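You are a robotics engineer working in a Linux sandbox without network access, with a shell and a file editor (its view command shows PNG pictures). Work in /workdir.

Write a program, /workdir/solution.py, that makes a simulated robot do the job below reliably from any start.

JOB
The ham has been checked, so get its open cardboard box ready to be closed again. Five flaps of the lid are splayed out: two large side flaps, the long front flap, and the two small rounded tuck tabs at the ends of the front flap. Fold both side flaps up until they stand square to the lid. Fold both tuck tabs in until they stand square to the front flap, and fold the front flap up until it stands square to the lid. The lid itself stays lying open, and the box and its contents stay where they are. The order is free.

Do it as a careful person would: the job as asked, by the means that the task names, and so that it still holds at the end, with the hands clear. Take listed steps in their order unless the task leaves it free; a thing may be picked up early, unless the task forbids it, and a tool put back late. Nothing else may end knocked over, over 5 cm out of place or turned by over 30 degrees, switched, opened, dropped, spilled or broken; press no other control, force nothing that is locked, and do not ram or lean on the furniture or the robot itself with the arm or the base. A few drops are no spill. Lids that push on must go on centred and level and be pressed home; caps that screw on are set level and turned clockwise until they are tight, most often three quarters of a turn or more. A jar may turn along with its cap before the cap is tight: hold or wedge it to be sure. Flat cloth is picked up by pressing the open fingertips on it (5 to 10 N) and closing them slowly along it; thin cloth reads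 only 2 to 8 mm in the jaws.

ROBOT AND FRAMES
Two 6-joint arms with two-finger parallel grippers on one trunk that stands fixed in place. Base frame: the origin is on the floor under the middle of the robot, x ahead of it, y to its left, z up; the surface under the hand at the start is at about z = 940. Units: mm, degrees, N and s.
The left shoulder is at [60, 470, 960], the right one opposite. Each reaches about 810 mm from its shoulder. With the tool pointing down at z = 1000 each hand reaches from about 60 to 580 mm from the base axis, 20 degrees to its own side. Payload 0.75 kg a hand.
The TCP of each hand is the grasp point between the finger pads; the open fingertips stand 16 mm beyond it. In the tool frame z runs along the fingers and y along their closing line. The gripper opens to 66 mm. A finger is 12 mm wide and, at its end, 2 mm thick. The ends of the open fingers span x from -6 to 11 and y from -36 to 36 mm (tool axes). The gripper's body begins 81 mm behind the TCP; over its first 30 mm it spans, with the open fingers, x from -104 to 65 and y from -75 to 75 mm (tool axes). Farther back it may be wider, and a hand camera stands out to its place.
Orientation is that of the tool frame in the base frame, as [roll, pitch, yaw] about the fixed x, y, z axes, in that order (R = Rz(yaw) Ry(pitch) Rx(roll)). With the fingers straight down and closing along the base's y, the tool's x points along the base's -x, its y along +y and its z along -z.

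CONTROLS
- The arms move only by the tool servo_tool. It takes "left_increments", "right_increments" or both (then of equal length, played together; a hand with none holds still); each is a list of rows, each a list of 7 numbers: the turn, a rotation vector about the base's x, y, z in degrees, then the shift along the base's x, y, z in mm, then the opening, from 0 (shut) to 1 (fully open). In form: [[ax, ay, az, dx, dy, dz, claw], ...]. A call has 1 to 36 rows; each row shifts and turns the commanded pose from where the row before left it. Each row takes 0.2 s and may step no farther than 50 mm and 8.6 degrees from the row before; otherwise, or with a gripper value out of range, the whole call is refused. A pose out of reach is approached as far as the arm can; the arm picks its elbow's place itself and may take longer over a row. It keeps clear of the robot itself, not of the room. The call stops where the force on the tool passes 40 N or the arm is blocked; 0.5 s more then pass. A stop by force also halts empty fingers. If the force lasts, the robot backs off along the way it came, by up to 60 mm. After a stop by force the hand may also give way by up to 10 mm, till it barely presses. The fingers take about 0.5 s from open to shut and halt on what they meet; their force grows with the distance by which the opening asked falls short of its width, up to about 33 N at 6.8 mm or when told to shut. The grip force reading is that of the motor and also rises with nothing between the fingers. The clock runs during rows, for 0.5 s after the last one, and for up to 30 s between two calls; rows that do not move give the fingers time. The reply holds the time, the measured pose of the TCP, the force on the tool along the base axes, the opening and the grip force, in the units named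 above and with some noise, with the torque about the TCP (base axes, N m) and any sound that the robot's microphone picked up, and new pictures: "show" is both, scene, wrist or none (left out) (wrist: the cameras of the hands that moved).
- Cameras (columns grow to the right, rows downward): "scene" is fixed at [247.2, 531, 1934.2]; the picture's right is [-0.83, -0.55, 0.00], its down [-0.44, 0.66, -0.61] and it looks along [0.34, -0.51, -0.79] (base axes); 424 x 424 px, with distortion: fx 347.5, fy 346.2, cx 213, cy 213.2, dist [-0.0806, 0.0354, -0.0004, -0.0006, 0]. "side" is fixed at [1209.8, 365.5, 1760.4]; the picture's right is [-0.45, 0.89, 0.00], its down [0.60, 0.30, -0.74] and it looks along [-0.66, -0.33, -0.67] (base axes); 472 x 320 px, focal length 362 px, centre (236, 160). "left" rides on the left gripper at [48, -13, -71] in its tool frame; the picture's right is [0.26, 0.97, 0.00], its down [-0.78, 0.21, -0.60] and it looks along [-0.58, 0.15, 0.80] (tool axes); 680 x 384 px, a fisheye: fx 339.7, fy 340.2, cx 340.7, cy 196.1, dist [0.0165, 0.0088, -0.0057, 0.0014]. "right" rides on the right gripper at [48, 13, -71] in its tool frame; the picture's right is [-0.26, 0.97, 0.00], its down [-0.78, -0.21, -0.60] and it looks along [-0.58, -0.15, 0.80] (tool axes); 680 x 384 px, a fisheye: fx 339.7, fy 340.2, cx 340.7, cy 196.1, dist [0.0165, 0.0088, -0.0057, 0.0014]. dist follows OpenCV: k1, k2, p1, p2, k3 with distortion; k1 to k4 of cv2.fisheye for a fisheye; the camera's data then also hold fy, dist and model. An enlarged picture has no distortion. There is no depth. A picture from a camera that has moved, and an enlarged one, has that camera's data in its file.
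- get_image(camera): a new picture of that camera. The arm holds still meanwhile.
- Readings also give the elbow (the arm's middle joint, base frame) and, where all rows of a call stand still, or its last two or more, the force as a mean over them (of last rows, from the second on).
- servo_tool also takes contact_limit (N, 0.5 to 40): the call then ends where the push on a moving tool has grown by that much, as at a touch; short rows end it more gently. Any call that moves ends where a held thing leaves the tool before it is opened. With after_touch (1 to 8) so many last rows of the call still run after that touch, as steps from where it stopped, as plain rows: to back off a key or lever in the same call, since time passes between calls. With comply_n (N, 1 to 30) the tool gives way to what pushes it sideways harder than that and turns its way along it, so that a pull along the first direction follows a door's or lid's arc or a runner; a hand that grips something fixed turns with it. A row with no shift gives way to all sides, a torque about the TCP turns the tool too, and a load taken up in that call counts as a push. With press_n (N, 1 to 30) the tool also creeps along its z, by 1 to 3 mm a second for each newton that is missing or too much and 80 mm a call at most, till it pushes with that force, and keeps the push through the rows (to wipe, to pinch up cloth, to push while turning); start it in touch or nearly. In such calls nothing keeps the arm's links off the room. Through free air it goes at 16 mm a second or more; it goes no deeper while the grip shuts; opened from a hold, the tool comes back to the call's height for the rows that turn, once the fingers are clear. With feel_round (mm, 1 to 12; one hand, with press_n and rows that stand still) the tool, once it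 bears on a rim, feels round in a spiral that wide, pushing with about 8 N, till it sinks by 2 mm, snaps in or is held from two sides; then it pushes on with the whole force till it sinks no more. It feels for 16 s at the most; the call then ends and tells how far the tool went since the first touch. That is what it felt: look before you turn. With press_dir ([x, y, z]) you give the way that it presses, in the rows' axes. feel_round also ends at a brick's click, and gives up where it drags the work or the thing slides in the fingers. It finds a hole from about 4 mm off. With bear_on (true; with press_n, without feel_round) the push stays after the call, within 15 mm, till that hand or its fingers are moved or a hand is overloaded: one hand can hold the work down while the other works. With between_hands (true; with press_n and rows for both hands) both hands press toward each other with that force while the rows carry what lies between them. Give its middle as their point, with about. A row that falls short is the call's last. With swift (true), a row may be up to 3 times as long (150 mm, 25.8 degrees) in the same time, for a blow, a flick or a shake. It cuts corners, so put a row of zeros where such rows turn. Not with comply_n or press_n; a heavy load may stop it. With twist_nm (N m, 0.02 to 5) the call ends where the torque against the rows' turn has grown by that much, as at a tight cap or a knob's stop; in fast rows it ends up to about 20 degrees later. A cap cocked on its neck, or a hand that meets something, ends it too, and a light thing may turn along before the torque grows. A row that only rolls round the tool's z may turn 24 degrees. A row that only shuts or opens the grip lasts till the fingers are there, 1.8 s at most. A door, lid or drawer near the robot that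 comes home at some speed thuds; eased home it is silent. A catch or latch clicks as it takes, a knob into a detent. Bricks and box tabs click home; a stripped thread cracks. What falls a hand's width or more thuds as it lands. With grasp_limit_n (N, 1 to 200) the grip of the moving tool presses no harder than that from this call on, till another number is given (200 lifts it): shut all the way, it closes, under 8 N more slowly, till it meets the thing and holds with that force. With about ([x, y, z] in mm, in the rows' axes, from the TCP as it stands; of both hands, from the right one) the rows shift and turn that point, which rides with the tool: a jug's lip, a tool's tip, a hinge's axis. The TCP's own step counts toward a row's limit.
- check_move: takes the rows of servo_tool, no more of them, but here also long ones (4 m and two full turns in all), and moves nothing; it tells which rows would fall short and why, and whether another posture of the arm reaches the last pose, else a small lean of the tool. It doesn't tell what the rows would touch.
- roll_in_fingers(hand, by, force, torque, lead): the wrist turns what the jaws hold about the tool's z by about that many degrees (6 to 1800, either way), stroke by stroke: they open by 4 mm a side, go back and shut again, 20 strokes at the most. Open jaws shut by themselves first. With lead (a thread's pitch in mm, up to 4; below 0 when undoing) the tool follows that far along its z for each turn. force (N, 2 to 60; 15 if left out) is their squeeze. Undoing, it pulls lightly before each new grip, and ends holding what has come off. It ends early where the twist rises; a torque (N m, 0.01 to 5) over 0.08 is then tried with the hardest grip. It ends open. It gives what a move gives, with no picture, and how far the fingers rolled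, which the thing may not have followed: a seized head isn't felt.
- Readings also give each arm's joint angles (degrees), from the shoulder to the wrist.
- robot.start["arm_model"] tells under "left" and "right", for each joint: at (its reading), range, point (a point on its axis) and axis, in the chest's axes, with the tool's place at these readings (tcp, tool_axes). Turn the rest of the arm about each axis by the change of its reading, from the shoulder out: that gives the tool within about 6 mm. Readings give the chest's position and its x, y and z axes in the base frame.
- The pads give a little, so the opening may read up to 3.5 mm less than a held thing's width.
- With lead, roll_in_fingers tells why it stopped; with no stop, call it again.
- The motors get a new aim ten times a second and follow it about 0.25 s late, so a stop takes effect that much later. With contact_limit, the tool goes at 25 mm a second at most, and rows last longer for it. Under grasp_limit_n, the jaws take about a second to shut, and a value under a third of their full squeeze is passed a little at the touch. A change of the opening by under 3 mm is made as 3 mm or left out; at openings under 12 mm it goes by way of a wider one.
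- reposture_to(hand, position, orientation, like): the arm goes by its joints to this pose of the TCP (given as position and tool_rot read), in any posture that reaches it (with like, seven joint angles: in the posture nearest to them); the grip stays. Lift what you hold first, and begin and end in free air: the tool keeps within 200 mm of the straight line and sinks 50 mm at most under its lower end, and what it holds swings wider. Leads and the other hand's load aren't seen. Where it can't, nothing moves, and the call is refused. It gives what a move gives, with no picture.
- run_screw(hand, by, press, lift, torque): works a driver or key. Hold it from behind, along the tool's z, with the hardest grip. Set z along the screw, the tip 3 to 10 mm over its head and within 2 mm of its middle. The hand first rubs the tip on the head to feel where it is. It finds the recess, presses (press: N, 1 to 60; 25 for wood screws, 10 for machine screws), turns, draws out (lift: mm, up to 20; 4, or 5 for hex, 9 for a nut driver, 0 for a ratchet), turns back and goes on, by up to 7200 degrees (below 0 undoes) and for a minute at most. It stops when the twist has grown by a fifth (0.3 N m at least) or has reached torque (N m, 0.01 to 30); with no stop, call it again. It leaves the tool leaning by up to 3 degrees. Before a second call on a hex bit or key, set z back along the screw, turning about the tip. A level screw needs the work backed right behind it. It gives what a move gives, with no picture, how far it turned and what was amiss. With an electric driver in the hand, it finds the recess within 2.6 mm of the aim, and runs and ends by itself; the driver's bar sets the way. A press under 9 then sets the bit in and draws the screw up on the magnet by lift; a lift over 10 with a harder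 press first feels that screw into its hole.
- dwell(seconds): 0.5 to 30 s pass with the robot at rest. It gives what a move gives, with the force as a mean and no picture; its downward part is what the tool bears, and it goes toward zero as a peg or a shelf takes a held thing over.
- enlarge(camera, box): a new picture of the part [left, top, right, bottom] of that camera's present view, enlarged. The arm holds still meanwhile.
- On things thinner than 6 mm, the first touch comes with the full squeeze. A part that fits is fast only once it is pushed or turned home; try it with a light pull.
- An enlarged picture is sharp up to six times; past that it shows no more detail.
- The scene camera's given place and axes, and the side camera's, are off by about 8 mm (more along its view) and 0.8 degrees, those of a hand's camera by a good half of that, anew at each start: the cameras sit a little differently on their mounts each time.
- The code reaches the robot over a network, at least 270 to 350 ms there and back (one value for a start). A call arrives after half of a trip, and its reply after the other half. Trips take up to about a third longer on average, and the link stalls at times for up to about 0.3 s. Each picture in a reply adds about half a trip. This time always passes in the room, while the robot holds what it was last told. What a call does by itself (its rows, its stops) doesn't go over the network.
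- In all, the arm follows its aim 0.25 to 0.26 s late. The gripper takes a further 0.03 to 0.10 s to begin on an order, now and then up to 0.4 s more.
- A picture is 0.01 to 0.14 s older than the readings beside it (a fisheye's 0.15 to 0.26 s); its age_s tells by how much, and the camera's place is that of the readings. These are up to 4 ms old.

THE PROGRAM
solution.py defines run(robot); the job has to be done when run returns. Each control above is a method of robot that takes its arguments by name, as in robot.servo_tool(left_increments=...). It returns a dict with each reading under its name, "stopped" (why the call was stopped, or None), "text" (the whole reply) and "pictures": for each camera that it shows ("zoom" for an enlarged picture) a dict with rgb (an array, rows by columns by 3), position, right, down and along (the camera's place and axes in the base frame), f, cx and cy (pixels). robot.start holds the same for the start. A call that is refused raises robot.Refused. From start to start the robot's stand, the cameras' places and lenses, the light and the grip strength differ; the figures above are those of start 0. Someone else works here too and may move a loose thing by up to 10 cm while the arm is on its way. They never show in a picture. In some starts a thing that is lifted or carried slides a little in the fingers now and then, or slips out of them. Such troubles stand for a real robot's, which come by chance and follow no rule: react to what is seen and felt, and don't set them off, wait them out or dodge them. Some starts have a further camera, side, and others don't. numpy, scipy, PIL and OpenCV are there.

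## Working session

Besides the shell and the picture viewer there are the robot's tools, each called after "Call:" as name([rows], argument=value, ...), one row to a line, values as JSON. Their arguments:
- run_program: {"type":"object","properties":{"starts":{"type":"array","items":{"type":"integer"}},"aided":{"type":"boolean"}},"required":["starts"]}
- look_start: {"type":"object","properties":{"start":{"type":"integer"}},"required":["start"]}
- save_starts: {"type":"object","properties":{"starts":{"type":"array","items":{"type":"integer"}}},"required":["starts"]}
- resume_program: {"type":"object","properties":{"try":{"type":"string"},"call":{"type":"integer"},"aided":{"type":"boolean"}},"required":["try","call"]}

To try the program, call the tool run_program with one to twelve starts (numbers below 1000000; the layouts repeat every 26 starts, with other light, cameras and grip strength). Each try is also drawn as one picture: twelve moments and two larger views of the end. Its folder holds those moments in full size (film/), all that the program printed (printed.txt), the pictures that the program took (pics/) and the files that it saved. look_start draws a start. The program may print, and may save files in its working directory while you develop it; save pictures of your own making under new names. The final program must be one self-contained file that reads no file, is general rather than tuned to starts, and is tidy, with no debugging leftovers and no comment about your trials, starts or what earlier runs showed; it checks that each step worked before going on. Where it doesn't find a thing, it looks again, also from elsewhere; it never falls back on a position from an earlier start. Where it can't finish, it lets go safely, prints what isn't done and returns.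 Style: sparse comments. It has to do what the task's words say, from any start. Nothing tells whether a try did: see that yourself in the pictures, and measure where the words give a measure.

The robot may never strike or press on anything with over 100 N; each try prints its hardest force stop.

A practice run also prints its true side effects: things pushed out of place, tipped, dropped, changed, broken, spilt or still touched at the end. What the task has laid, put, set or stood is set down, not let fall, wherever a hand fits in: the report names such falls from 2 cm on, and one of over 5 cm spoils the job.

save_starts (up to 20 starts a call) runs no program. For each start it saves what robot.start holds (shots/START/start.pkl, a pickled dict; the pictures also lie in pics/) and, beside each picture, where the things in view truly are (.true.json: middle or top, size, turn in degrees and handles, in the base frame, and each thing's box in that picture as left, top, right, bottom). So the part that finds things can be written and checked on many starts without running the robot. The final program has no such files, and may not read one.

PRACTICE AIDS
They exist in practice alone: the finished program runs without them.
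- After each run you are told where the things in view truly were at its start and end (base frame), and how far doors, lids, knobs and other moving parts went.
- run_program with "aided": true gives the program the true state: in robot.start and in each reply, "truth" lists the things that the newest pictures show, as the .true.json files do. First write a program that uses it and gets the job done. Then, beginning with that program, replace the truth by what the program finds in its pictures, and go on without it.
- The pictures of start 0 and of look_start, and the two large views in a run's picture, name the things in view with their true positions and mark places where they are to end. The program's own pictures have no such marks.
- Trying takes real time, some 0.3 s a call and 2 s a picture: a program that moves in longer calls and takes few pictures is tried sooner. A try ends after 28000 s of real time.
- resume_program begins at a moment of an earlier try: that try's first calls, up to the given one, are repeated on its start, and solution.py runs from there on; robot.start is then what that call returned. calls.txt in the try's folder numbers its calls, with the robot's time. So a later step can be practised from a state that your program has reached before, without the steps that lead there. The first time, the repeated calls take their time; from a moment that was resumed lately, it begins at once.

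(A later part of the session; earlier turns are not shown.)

```bash
cd /workdir; ls; ls dev runs; cat dev/lib1.py dev/card0.py dev/push1.py dev/e6.py dev/mk.sh
```

```text
dev
pics
runs
shots
solution.py
start0
tmp
dev:
card0.py
chk1.py
chk2.py
e1.py
e2.py
e3.py
e4.py
e5.py
e6.py
fing.py
geo0.py
gv.py
kin.py
lib0.py
lib1.py
mk.sh
opt1.py
opt2.py
push1.py

runs:
002_start1
004_start0
005_start0
006_start0
007_start1
008_start1
009_start1
010_start21
011_start1
011_start2
import numpy as np, pickle, time
from scipy.spatial.transform import Rotation as Rot
def unit(v):
    v=np.asarray(v,float); return v/np.linalg.norm(v)
def frame(z, xhint):
    z=unit(z); x=np.asarray(xhint,float); x=unit(x-z*(x@z)); return np.column_stack([x,np.cross(z,x),z])
def pose(r,h):
    return np.array(r[h+'_position'],float), Rot.from_euler('xyz',r[h+'_tool_rot'],degrees=True).as_matrix()
def truth(r):
    return {x['name']:x for x in r.get('truth') or []}
class Bot:
    def __init__(s,robot):
        s.r=robot; s.last=robot.start
    def rows(s,h,goals,step,turn):
        p,R=pose(s.last,h); out=[]
        for q,Q in goals:
            rv=Rot.from_matrix(Q@R.T).as_rotvec(degrees=True)
            n=int(max(1,np.ceil(np.linalg.norm(q-p)/step),np.ceil(np.linalg.norm(rv)/turn)))
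            out+=[[*(rv/n),*((q-p)/n),1]]*n
            p,R=q,Q
        return out
    def go(s,goals,step=35,turn=7,hold=0,tag='',**kw):
        rows={h:s.rows(h,g,step,turn) for h,g in goals.items()}
        n=max(map(len,rows.values()))+hold
        for h in rows: rows[h]=rows[h]+[[0]*6+[1]]*(n-len(rows[h]))
        for i in range(0,n,36):
            a={h+'_increments':[list(map(float,x)) for x in rows[h][i:i+36]] for h in rows}
            s.last=s.r.servo_tool(**a,**kw)
            extra=[l for l in s.last['text'].split('\n') if not l.startswith(('time','left_','right_','chest','left joints','right joints'))]
            if extra: print('EXTRA',extra)
            if s.last['stopped']: break
        for h,g in goals.items():
            p,R=pose(s.last,h)
            e=Rot.from_matrix(R@g[-1][1].T).as_rotvec(degrees=True)
            print('  ',tag,h,'t',s.last['time'],np.round(g[-1][0]),'err',np.round(p-g[-1][0],1),np.round(e,1),'F',s.last[h+'_contact_force'],s.last['stopped'] or '')
        return s.last
import numpy as np
from scipy.spatial.transform import Rotation as Rot
U_,V_,N_=np.eye(3)
THICK=3.0
SIDE_V,TAB_V=299.0,310.5
SIDE=np.array([(12,2),(42,121),(53,128),(276,128),(283.5,122),(303.6,2)],float)
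TAB=np.array([(8.8,2),(9.6,110),(17,117),(35,113.6),(57,106.6),(75.8,96.3),(92.1,82.9),(106.4,66.6),(117.9,46.2),(125.2,24.4),(128.2,2)])
FRONT=np.array([(-310,0),(-310,132),(310,132),(310,0)],float)
LID=np.array([(0,-310),(12,-301),(311,-301),(311,301),(12,301),(0,310)],float)
FLAPS=['left side','right side','left tab','right tab','front']
OUT={'left side':SIDE,'right side':SIDE,'left tab':TAB,'right tab':TAB,'front':FRONT,'lid':LID}
def axes(name,ang):
    """hinge point, along, radial, inward normal in the lid frame"""
    if name=='lid': return np.zeros(3),U_,V_,N_
    t=np.radians(ang[name]); s=1 if name.startswith('left') else -1
    if name=='front': H,a,out,up=np.zeros(3),V_,-U_,N_
    elif name.endswith('side'): H,a,out,up=s*SIDE_V*V_,U_,s*V_,N_
    else:
        _,_,a,up=axes('front',ang); H,out=s*TAB_V*V_,s*V_
    return H,a,out*np.sin(t)+up*np.cos(t),-out*np.cos(t)+up*np.sin(t)
def lidframe(x,y,z=995,yaw=0,tilt=16.8):
    return np.array([x,y,z],float),Rot.from_euler('yz',[-tilt,yaw],degrees=True).as_matrix()

GRIP={'side':dict(a=110,r=92,beta=48,lean=lambda t:18),
      'tab':dict(a=52,r=72,beta=-35,lean=lambda t:15),
      'front':dict(a=220,r=98,beta=0,lean=lambda t:32-0.72*t)}
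def push_pose(lid,ang,name,s,theta,way,off=0,lift=0,grip=None):
    """TCP pose with the pushing fingertip on the flap at theta; way=+1 folds in"""
    g=grip or GRIP[name.split()[-1]]
    H,a,r,m=axes(name,{**ang,name:theta})
    if name=='front': a=a*s
    b=np.radians(g['beta']); l=np.radians(g['lean'](theta) if way>0 else 5)
    d=-r*np.cos(b)+a*np.sin(b); m=m*way
    z=d*np.cos(l)+m*np.sin(l); y=m*np.cos(l)-d*np.sin(l)
    tip=H+a*g['a']+r*g['r']+m*(off-THICK/2)-d*lift
    p=tip-16*z+33*y
    if name=='front': y=y*way*s
    else: y=-y*way*s
    R=np.column_stack([np.cross(y,z),y,z])
    return lid[0]+lid[1]@p,lid[1]@R
from card0 import *
def push_pose(lid,ang,name,s,theta,way,g,off=0,lift=0):
    H,a,r,m=axes(name,{**ang,name:theta})
    if name=='front': a=a*s
    l=np.radians(g['lean0']+(g['lean1']-g['lean0'])*theta/60); k=np.radians(g['skew0']+(g['skew1']-g['skew0'])*theta/60)
    m=m*way
    d=m*np.sin(l)-r*np.cos(l); y=m*np.cos(l)+r*np.sin(l)
    z=d*np.cos(k)+a*np.sin(k)
    depth=g['edge']-g['r']
    tip=H+a*g['a']+r*g['r']+m*(off-THICK/2-depth*max(0,-np.tan(l)))+r*lift
    p=tip-16*z+33*y
    y=y*way*s*(1 if name=='front' else -1)
    R=np.column_stack([np.cross(y,z),y,z])
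    return lid[0]+lid[1]@p,lid[1]@R
IN={'side':dict(a=76,r=100,edge=128,lean0=32,lean1=2,skew0=38,skew1=25),
   'tab':dict(a=50,r=80,edge=108,lean0=35,lean1=8,skew0=-25,skew1=-25),
   'front':dict(a=200,r=102,edge=132,lean0=35,lean1=-12,skew0=-5,skew1=-5)}
SG={'left':1,'right':-1}
KEY={'near side flap':'left side','far side flap':'right side','near tuck tab':'left tab','far tuck tab':'right tab','front flap':'front'}
DATA=False
def true_ang(r,ang):
    T=truth(r)
    for k,n in KEY.items():
        if k in T: ang[n]=T[k]['now'] if n!='front' else 90-T[k]['now']
    if 'box lid' in T: ang['lid']=T['box lid']['now']
    return ang
def proj(c,P):
    q=(P-c['position'])@np.column_stack([c['right'],c['down'],c['along']])
    return np.c_[c['f']*q[:,0]/q[:,2]+c['cx'],c['f']*q[:,1]/q[:,2]+c['cy']]
def run(robot):
    b=Bot(robot); T=truth(robot.start)
    O=np.array([T['near tuck tab']['pivot'][0],(T['near tuck tab']['pivot'][1]+T['far tuck tab']['pivot'][1])/2,T['near tuck tab']['pivot'][2]])
    lid=list(lidframe(*O)); ang=true_ang(robot.start,{'lid':196.8}); looks=[]
    hinge=lid[0]+lid[1][:,0]*312.3
    def setlid():
        R=lidframe(*O,tilt=ang['lid']-180)[1];lid[:]=hinge-R[:,0]*312.3,R
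    def view(h,k):
        s=SG[h]
        if k==0: return O+[-170,390*s,225],frame([.25,-.25*s,-.93],[-1,.35*s,0])
        return O+[-180,200*s,215],frame([.2,-.42*s,-.88],[-1,-.5*s,0])
    def peek(tag):
        true_ang(robot.get_image(camera='scene'),ang);print(tag,{k:round(v,1) for k,v in ang.items()})
    def look():
        L={'pics':[]}
        for k in ((1,0) if DATA else (0,)):
            r=b.go({h:[view(h,k)] for h in SG},hold=1,tag='view')
            for h in (SG if DATA else ()):
                x=robot.get_image(camera=h); L['pics'].append((h+str(k),x['pictures'][h],{a:v for a,v in r.items() if a not in('pictures','text')}));true_ang(x,ang)
        rd={a:v for a,v in r.items() if a not in('pictures','text')}
        for cam in (('scene','side') if DATA else ()):
            c=robot.start['pictures'][cam];Hh,W=c['rgb'].shape[:2]
            for h,s in SG.items():
                P=np.array([(u,s*v,n) for u in(-130,310) for v in(230,400) for n in(0,130)])@lid[1].T+lid[0]
                uv=proj(c,P);box=[max(0,uv[:,0].min()),max(0,uv[:,1].min()),min(W,uv[:,0].max()),min(Hh,uv[:,1].max())]
                x=robot.enlarge(camera=cam,box=[int(v) for v in box]);L['pics'].append((cam+'_'+h,x['pictures']['zoom'],rd));true_ang(x,ang)
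        if not DATA: peek('')
        setlid();L['ang']=dict(ang);L['lid']=tuple(lid);looks.append(L);print('LOOK',{k:round(v,1) for k,v in ang.items()})
    def reach(rd,h,name,theta):
        p,R=pose(rd,h);H,a,r,m=axes(name,{**ang,name:theta})
        tips=np.array([(x,y,16) for x in(-6,6) for y in(-33,33)])@R.T+p
        d=((tips-lid[0])@lid[1]-H);k=np.argsort(d@m)[1]
        return d[k]@m+THICK/2,d[k]@r
    off={n:0. for n in FLAPS}
    def push(h,n,t1):
        def P(t,o=0,l=0): return push_pose(lid,ang,n,SG[h],t,1,IN[n.split()[-1]],off[n]+o,l)
        t0=ang[n]
        b.go({h:[P(t0,-20,50)]},tag='pre')
        b.go({h:[P(t0,-20,45)]},tag='pre')
        b.go({h:[P(t0,-20,0)]},step=20,tag='in')
        ts=t0+10
        for fr in (0.5,1):
            te=t0+10+(t1+4-t0-10)*fr
            b.go({h:[P(t) for t in np.linspace(ts,te,5)[1:]]},step=15,tag='arc');ts=te
            if t0>40 and not DATA: peek('mid')
        m=lid[1]@axes(n,{**ang,n:t1})[3]
        for i in range(6):
            gap=off[n]-reach(b.last,h,n,t1)[0]
            if gap<.6:break
            p,R=pose(b.last,h);b.go({h:[(p+m*gap*.9,R)]},step=3,hold=1,tag='creep %.1f'%gap)
        end=b.last;p,R=pose(b.last,h)
        b.go({h:[(p-m*22,R),P(t1,-22,70),view(h,0)]},step=25,tag='out')
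        return end
    def rnd(jobs):
        ends={n:push(h,n,t) for h,n,t in jobs}
        look()
        for h,n,t in jobs:
            o,r=reach(ends[n],h,n,ang[n]);print('RESULT',n,'goal',t,'got',round(ang[n],1),'off',round(off[n],1),'->',round(o,1),'r',round(r),'lid',ang['lid']);off[n]=o
    look()
    for kind in ('side','tab'):
        for t in (15,0): rnd([(h,h+' '+kind,t) for h in SG])
    h='left' if O[1]>-10 else 'right'
    for t in (15,0): rnd([(h,'front',t)])
    robot.dwell(seconds=10);peek('end')
    pickle.dump({'start':robot.start,'looks':looks},open('data.pkl','wb'))
cd /workdir; cat dev/lib1.py dev/card0.py > solution.py; sed 1d dev/push1.py >> solution.py; cat dev/$1 >> solution.py
```

```bash
cd /workdir; cat dev/kin.py; cat dev/chk2.py; cat dev/fing.py
```

```text
import numpy as np,pickle,cv2
from scipy.optimize import least_squares
from card0 import *
AM=pickle.load(open('/workdir/shots/0/start.pkl','rb'))['arm_model']
J=[0,1,3,4,5,6]
def fk(h,q):
    m=AM[h];R=np.eye(3);t=np.zeros(3);pts=[]
    for k,j in enumerate(J):
        p=np.array(m['point'][j]);pts.append(R@p+t+[0,0,960])
        a=np.array(m['axis'][j]);Q=cv2.Rodrigues(a/np.linalg.norm(a)*np.radians(q[k]-m['at'][j]))[0]
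        t=t+R@(p-Q@p);R=R@Q
    return R@m['tcp']+t+[0,0,960],R@np.array(m['tool_axes']).T,pts
def ik(h,p,R,q0):
    rg=np.array(AM[h]['range'])[J]
    def f(q):
        a,B,_=fk(h,q);return np.r_[a-p,300*Rot.from_matrix(B@R.T).as_rotvec()]
    s=least_squares(f,np.clip(q0,rg[:,0]+.1,rg[:,1]-.1),bounds=(rg[:,0],rg[:,1]));return s.x,np.linalg.norm(s.fun)
def home(h): return np.array(AM[h]['at'])[J]
def boxpts(x,y,z,n=7):
    return np.array([(a,b,c) for a in np.linspace(*x,n) for b in np.linspace(*y,n) for c in np.linspace(*z,3)])
FING=np.array([(x,sg*y,z) for z in np.linspace(16,-72,15) for sg in(1,-1) for w in [np.interp(-z,[-16,52,60,72],[6,31,22,22])] for x in np.linspace(-w,w,4) for y in (33,33+np.interp(-z,[-16,40],[3,22]))])
BODY=np.vstack([boxpts((-23,23),(-75,75),(-99,-72),8),boxpts((-104,-30),(-25,25),(-135,-88),5),boxpts((25,65),(-24,-2),(-92,-66),4),boxpts((-30,30),(-32,32),(-140,-99),4),boxpts((-30,30),(-32,32),(-230,-160),4)])
def dist(lid,ang,name,P):
    H,a,r,m=axes(name,ang);Q=(P-lid[0])@lid[1]-H
    uv=np.c_[Q@a,Q@r];poly=OUT[name].astype(np.float32)
    d=np.array([max(0,-cv2.pointPolygonTest(poly,(float(u),float(v)),True)) for u,v in uv])
    return np.hypot(d,Q@m).min()
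def report(h,lid,ang,p,R,q,tag):
    q,e=ik(h,p,R,q);F=p+FING@R.T;B=p+BODY@R.T
    print('%-14s'%tag,np.round(p),np.round(q),'e%.0f'%e,'reach %.0f'%np.linalg.norm(p-200*R[:,2]-[60,470 if h=='left' else -470,960]),'table %.0f'%(min(F[:,2].min(),B[:,2].min())-940),
      ' '.join('%s %.0f/%.0f'%(n[0]+n.split()[-1][:2],dist(lid,ang,n,F),dist(lid,ang,n,B)) for n in (h+' side',h+' tab','front','lid')))
    return q
from kin import *
from push1 import push_pose
G={'side':dict(a=95,r=95,edge=128,lean0=45,lean1=10,skew0=35,skew1=20),
   'tab':dict(a=50,r=78,edge=108,lean0=45,lean1=12,skew0=-25,skew1=-25),
   'front':dict(a=230,r=100,edge=132,lean0=35,lean1=-12,skew0=-15,skew1=-15)}
B={'side':dict(a=85,r=105,edge=128,lean0=0,lean1=0,skew0=38,skew1=38),
   'tab':dict(a=45,r=88,edge=110,lean0=0,lean1=0,skew0=-35,skew1=-35),
   'front':dict(a=240,r=110,edge=132,lean0=-20,lean1=-20,skew0=-15,skew1=-15)}
for lid in (lidframe(617,-50),lidframe(567,0)):
  for h,s in (('left',1),):
    ang={'left side':60,'right side':60,'left tab':60,'right tab':60,'front':69}
    for name in (h+' side',h+' tab','front'):
        q=home(h);t0=ang[name];g=G[name.split()[-1]];b=B[name.split()[-1]]
        q=report(h,lid,ang,*push_pose(lid,ang,name,s,t0,1,g,-22,60),q,name+' pre')
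        q=report(h,lid,ang,*push_pose(lid,ang,name,s,t0,1,g,-22,0),q,name+' in')
        for t in (t0,45,30,15,0):
            ang[name]=t;q=report(h,lid,ang,*push_pose(lid,ang,name,s,t,1,g),q,'%d'%t)
        q=report(h,lid,ang,*push_pose(lid,ang,name,s,0,1,g,-22,60),q,name+' out')
        q=report(h,lid,ang,*push_pose(lid,ang,name,s,0,-1,b,-22,50),q,name+' rev pre')
        q=report(h,lid,ang,*push_pose(lid,ang,name,s,0,-1,b),q,name+' rev')
  print()
import pickle,cv2,numpy as np
from scipy.spatial.transform import Rotation as Rot
def proj(c,P):
    q=(P-c['position'])@np.column_stack([c['right'],c['down'],c['along']])
    r=np.hypot(q[:,0],q[:,1]);t=np.arctan2(r,q[:,2]);k=c['dist'];td=t*(1+k[0]*t**2+k[1]*t**4+k[2]*t**6+k[3]*t**8)
    return np.c_[c['f']*td*q[:,0]/r+c['cx'],c['fy']*td*q[:,1]/r+c['cy']]
ims=[]
for s in (0,5,9):
  d=pickle.load(open(f'shots/{s}/start.pkl','rb'));row=[]
  for h in ('left','right'):
    c=d['pictures'][h];im=c['rgb'][:,:,::-1].copy();print(c['f'],im.shape)
    R=Rot.from_euler('xyz',d[h+'_tool_rot'],degrees=True).as_matrix();p=np.array(d[h+'_position'])
    print((c['position']-p)@R, np.round(R.T@c['along'],2))
    F=np.array([(x,sg*y,z) for t in np.linspace(0,1,16) for sg in(1,-1) for z in [16-97*t] for x in (-6-18*t,11+14*t) for y in (33,36+32*min(1,t*1.4))])
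    for u in proj(c,p+F@R.T): cv2.circle(im,tuple(np.int32(u)),2,(0,255,0),-1)
    row.append(im)
  ims.append(np.hstack(row))
cv2.imwrite('tmp/a.png',np.vstack(ims))
```

View /workdir/start0/pics/000_scene.png

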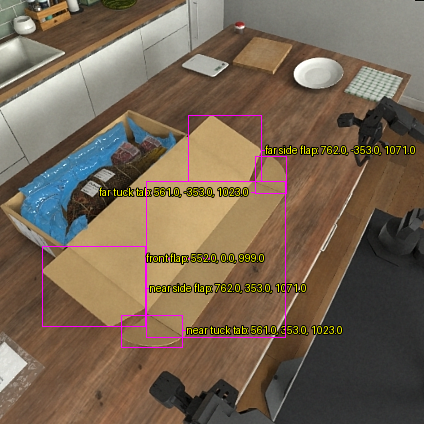

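```bash
cd /workdir; cat > tmp/m1.py <<'E'
import pickle,cv2,numpy as np
ims=[]
for s in range(20):
    d=pickle.load(open(f'shots/{s}/start.pkl','rb'));im=cv2.resize(d['pictures']['scene']['rgb'][:,:,::-1],(340,340),interpolation=cv2.INTER_AREA);cv2.putText(im,str(s),(5,20),0,.7,(0,255,255),2);ims.append(im)
cv2.imwrite('tmp/a.png',np.vstack([np.hstack(ims[i:i+5]) for i in range(0,20,5)]))
D=pickle.load(open('runs/007_start1/data.pkl','rb'))
rows=[]
for k in (0,2,6):
    L=D['looks'][k];print(L['ang'],[ (n,c['rgb'].shape) for n,c,_ in L['pics']])
    rows.append(np.hstack([cv2.resize(c['rgb'][:,:,::-1],(476,269),interpolation=cv2.INTER_AREA) for n,c,_ in L['pics'][:4]]))
    rows.append(np.hstack([cv2.resize(c['rgb'][:,:,::-1],(476,380),interpolation=cv2.INTER_AREA) for n,c,_ in L['pics'][4:]]))
cv2.imwrite('tmp/b.png',np.vstack(rows))
E
python3 tmp/m1.py
```

```text
{'left side': 60.1, 'right side': 60.1, 'left tab': 60.0, 'right tab': 60.0, 'front': 69.2, 'lid': 196.8} [('left1', (384, 680, 3)), ('right1', (384, 680, 3)), ('left0', (384, 680, 3)), ('right0', (384, 680, 3)), ('scene_left', (424, 424, 3)), ('scene_right', (424, 424, 3)), ('side_left', (320, 472, 3)), ('side_right', (320, 472, 3))]
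{'left side': -1.2, 'right side': -2.5, 'left tab': 60.2, 'right tab': 60.2, 'front': 69.2, 'lid': 196.5} [('left1', (384, 680, 3)), ('right1', (384, 680, 3)), ('left0', (384, 680, 3)), ('right0', (384, 680, 3)), ('scene_left', (424, 424, 3)), ('scene_right', (424, 424, 3)), ('side_left', (320, 472, 3)), ('side_right', (320, 472, 3))]
{'left side': -1.3, 'right side': -1.6, 'left tab': -4.3, 'right tab': -48.7, 'front': -3.799999999999997, 'lid': 184.3} [('left1', (384, 680, 3)), ('right1', (384, 680, 3)), ('left0', (384, 680, 3)), ('right0', (384, 680, 3)), ('scene_left', (424, 424, 3)), ('scene_right', (424, 424, 3)), ('side_left', (320, 472, 3)), ('side_right', (320, 472, 3))]
```

View /workdir/tmp/a.png

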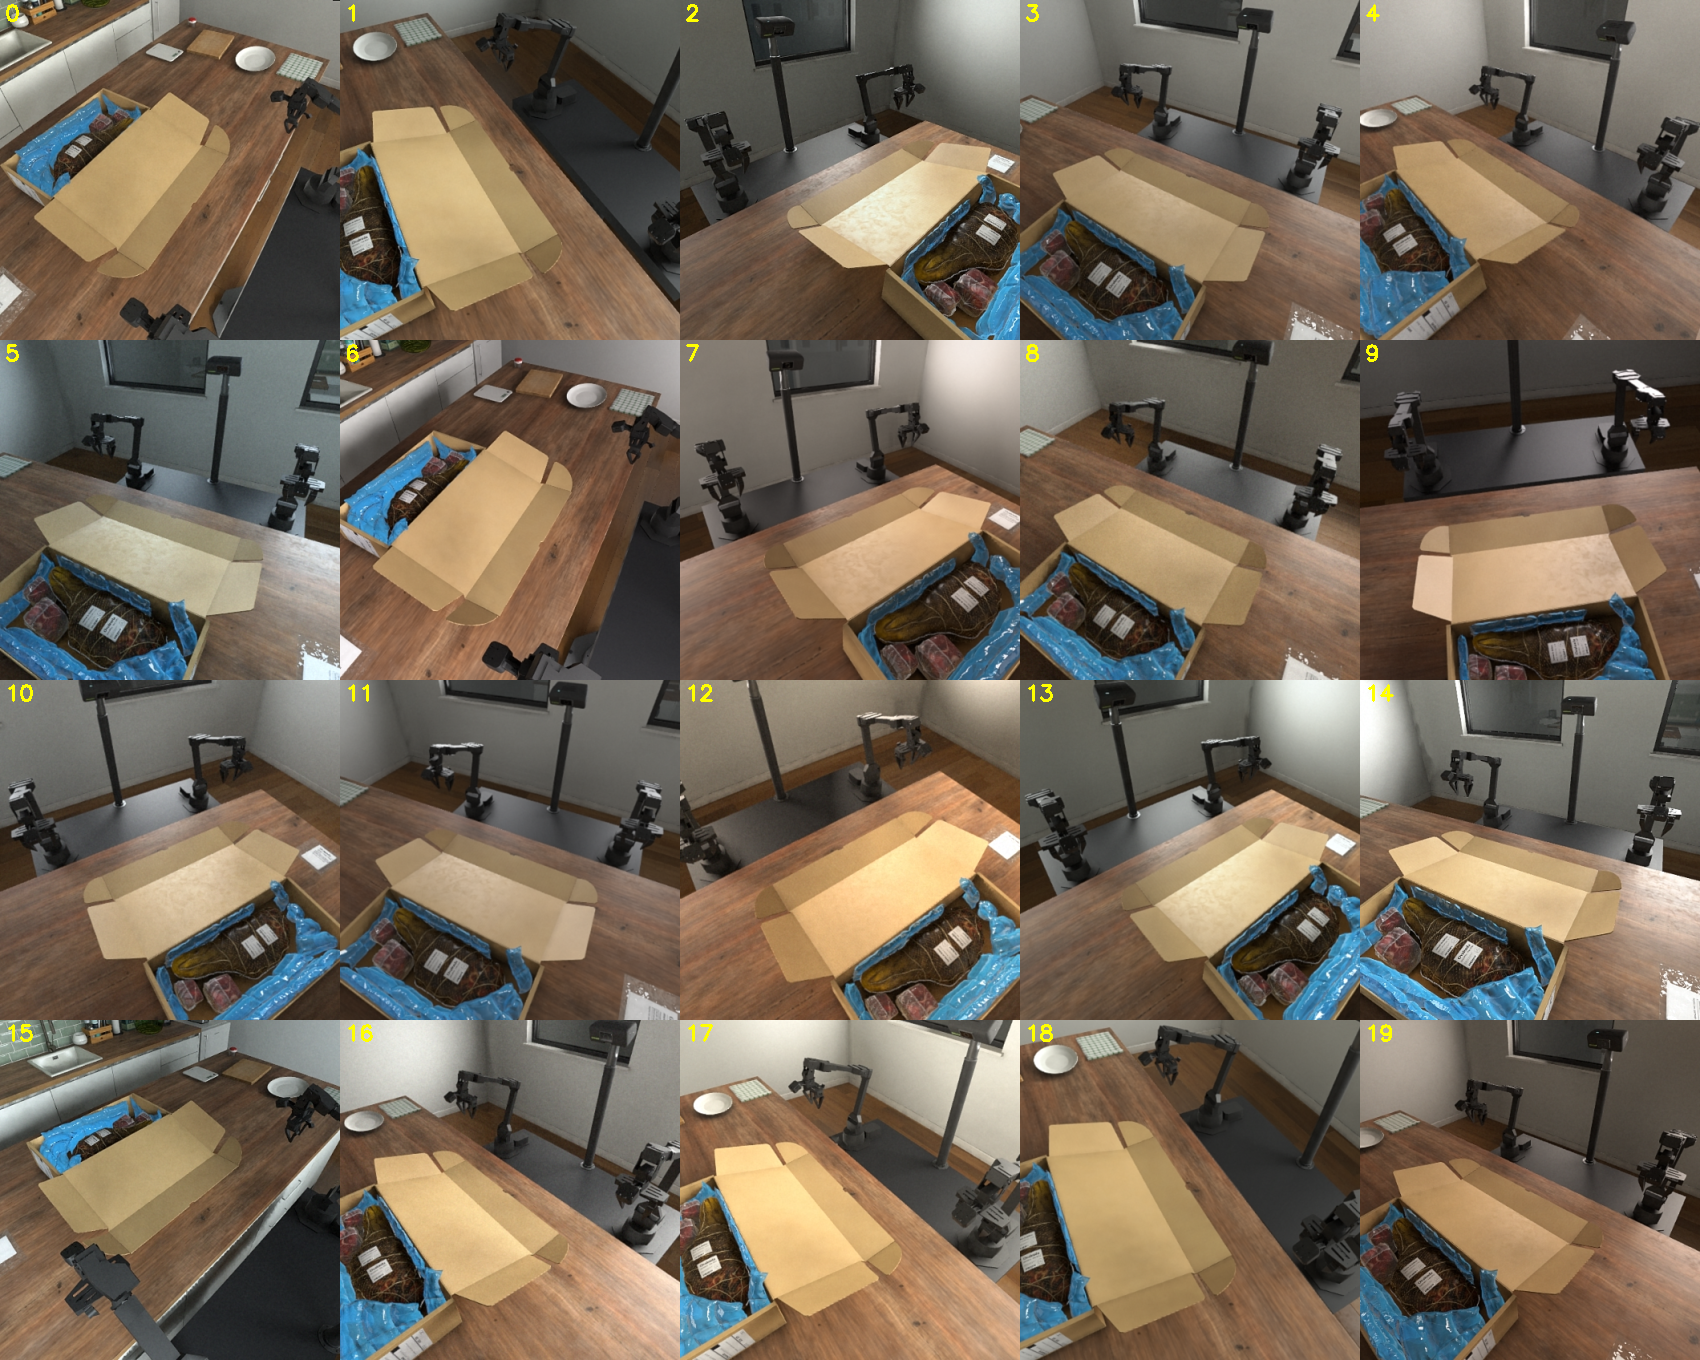

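View /workdir/tmp/b.png

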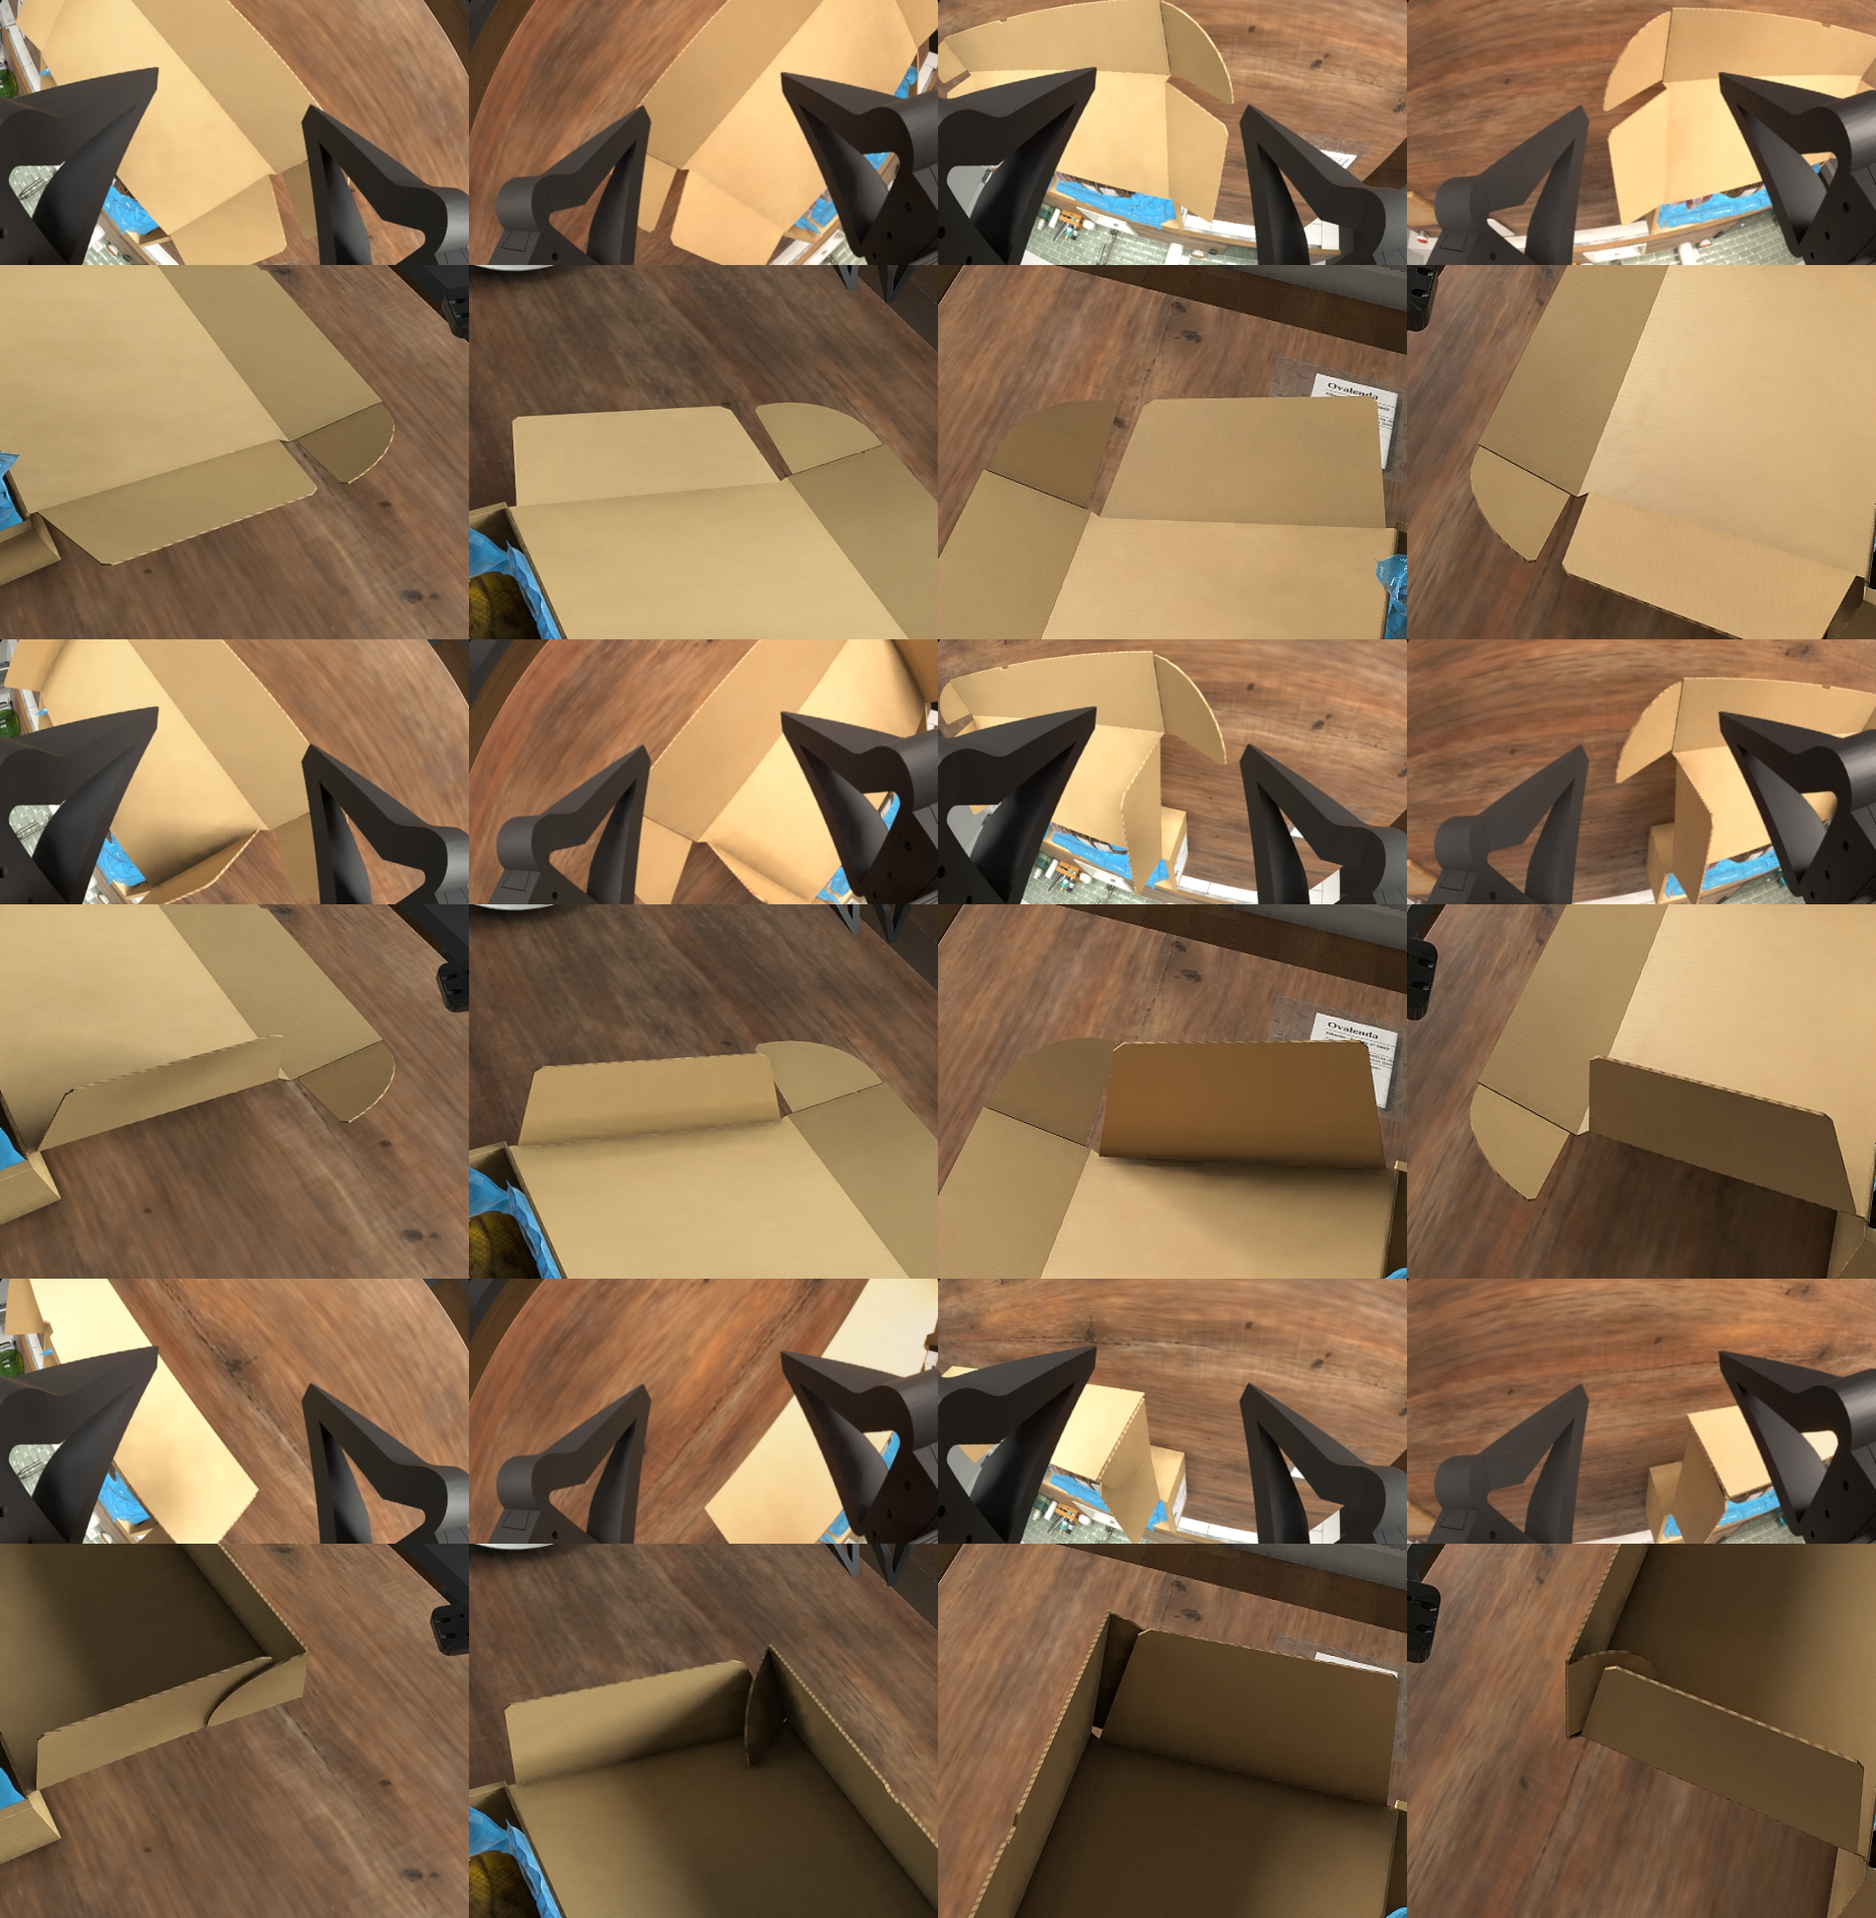

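```bash
cd /workdir; python3 - <<'E'
import pickle,cv2,numpy as np,json
D=pickle.load(open('runs/007_start1/data.pkl','rb'))
for n,c,rd in D['looks'][2]['pics']:
    print(n,{k:(np.round(v,3).tolist() if k not in('rgb','model') else (v if k=='model' else v.shape)) for k,v in c.items() if not isinstance(v,(dict,str)) or k=='model'})
print(rd.keys())
print({k:v for k,v in D['start']['pictures']['scene'].items() if k!='rgb'})
print(json.dumps(D['start']['truth'])[:2500])
a=[cv2.resize(D['looks'][k]['pics'][i][1]['rgb'][y:y+160,x:x+200,::-1],None,fx=4,fy=4,interpolation=cv2.INTER_CUBIC) for k,i,x,y in [(0,4,200,140),(0,7,30,130),(2,7,30,110),(2,6,40,100),(6,7,120,70),(6,6,120,40)]]
cv2.imwrite('tmp/a.png',np.vstack([np.hstack(a[0:2]),np.hstack(a[2:4]),np.hstack(a[4:6])]))
E
```

```text
left1 {'position': [397.2, 172.2, 1265.3], 'right': [-0.632, 0.615, -0.471], 'down': [0.51, 0.788, 0.345], 'along': [0.584, -0.022, -0.812], 'f': 339.7, 'cx': 340.7, 'cy': 196.1, 'fy': 340.2, 'dist': [0.016, 0.009, -0.006, 0.001], 'model': 'fisheye', 'age_s': 0.209, 'rgb': (384, 680, 3)}
right1 {'position': [396.3, -277.4, 1254.9], 'right': [0.636, 0.629, 0.447], 'down': [0.564, -0.774, 0.288], 'along': [0.528, 0.069, -0.847], 'f': 339.7, 'cx': 340.7, 'cy': 196.1, 'fy': 340.2, 'dist': [0.016, 0.009, -0.006, 0.001], 'model': 'fisheye', 'age_s': 0.205, 'rgb': (384, 680, 3)}
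left0 {'position': [399.1, 375.2, 1265.0], 'right': [0.054, 0.955, -0.291], 'down': [0.708, 0.169, 0.686], 'along': [0.704, -0.243, -0.667], 'f': 339.7, 'cx': 340.7, 'cy': 196.1, 'fy': 340.2, 'dist': [0.016, 0.009, -0.006, 0.001], 'model': 'fisheye', 'age_s': 0.188, 'rgb': (384, 680, 3)}
right0 {'position': [386.4, -479.9, 1269.6], 'right': [-0.069, 0.957, 0.282], 'down': [0.731, -0.144, 0.667], 'along': [0.679, 0.252, -0.69], 'f': 339.7, 'cx': 340.7, 'cy': 196.1, 'fy': 340.2, 'dist': [0.016, 0.009, -0.006, 0.001], 'model': 'fisheye', 'age_s': 0.218, 'rgb': (384, 680, 3)}
scene_left {'position': [832.7, 580.3, 1887.8], 'right': [-0.88, 0.475, 0.0], 'down': [0.369, 0.684, -0.63], 'along': [-0.299, -0.554, -0.777], 'f': 719.6, 'cx': 235.0, 'cy': 4.8, 'age_s': 0.115, 'rgb': (424, 424, 3)}
scene_right {'position': [832.7, 580.3, 1887.8], 'right': [-0.88, 0.475, 0.0], 'down': [0.369, 0.684, -0.63], 'along': [-0.299, -0.554, -0.777], 'f': 973.2, 'cx': 484.9, 'cy': 365.5, 'age_s': 0.103, 'rgb': (424, 424, 3)}
side_left {'position': [757.6, -717.2, 1785.9], 'right': [0.912, 0.41, 0.0], 'down': [0.3, -0.667, -0.682], 'along': [-0.28, 0.622, -0.731], 'f': 1078.3, 'cx': -84.1, 'cy': 344.3, 'age_s': 0.095, 'rgb': (320, 472, 3)}
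side_right {'position': [757.6, -717.2, 1785.9], 'right': [0.912, 0.41, 0.0], 'down': [0.3, -0.667, -0.682], 'along': [-0.28, 0.622, -0.731], 'f': 722.2, 'cx': 158.1, 'cy': -26.4, 'age_s': 0.116, 'rgb': (320, 472, 3)}
dict_keys(['stopped', 'time', 'left_position', 'left_tool_rot', 'left_contact_force', 'left_ft_torque', 'left_finger_gap', 'left_gripper_force', 'left_joint angles', 'left_elbow', 'right_position', 'right_tool_rot', 'right_contact_force', 'right_ft_torque', 'right_finger_gap', 'right_gripper_force', 'right_joint angles', 'right_elbow', "left joints allow a turn about the tool's z of", "right joints allow a turn about the tool's z of", 'chest position', 'chest axes', 'truth'])
{'position': array([ 832.7,  580.3, 1887.8]), 'right': array([-0.8801,  0.4748,  0.    ]), 'down': array([ 0.3689,  0.6838, -0.6295]), 'along': array([-0.2989, -0.554 , -0.777 ]), 'f': 383.2, 'cx': 213.0, 'cy': 213.2, 'fy': 381.7, 'dist': array([-0.0806,  0.0354, -0.0004, -0.0006,  0.    ]), 'model': 'radial', 'age_s': 0.092}
[{"name": "near side flap", "centre": [762.0, 303.0, 1071.0], "moves": "turns", "axis": [-0.96, 0.0, -0.29], "pivot": [916.0, 249.0, 1085.0], "now": 60.1, "shut_open": [0.0, 80.0]}, {"name": "far side flap", "centre": [762.0, -403.0, 1071.0], "moves": "turns", "axis": [0.96, 0.0, 0.29], "pivot": [916.0, -349.0, 1085.0], "now": 60.1, "shut_open": [0.0, 80.0]}, {"name": "near tuck tab", "centre": [561.0, 303.0, 1023.0], "moves": "turns", "axis": [-1.0, 0.0, 0.07], "pivot": [617.0, 261.0, 995.0], "now": 60.0, "shut_open": [0.0, 80.0]}, {"name": "far tuck tab", "centre": [561.0, -403.0, 1023.0], "moves": "turns", "axis": [1.0, 0.0, -0.07], "pivot": [617.0, -360.0, 995.0], "now": 60.0, "shut_open": [0.0, 80.0]}, {"name": "front flap", "centre": [552.0, -50.0, 999.0], "handles":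 [[499.0, 10.0, 1003.0]], "moves": "turns", "axis": [0.0, 1.0, 0.0], "pivot": [617.0, -1868.0, 995.0], "now": 20.8, "shut_open": [90.0, 21.0]}]
```

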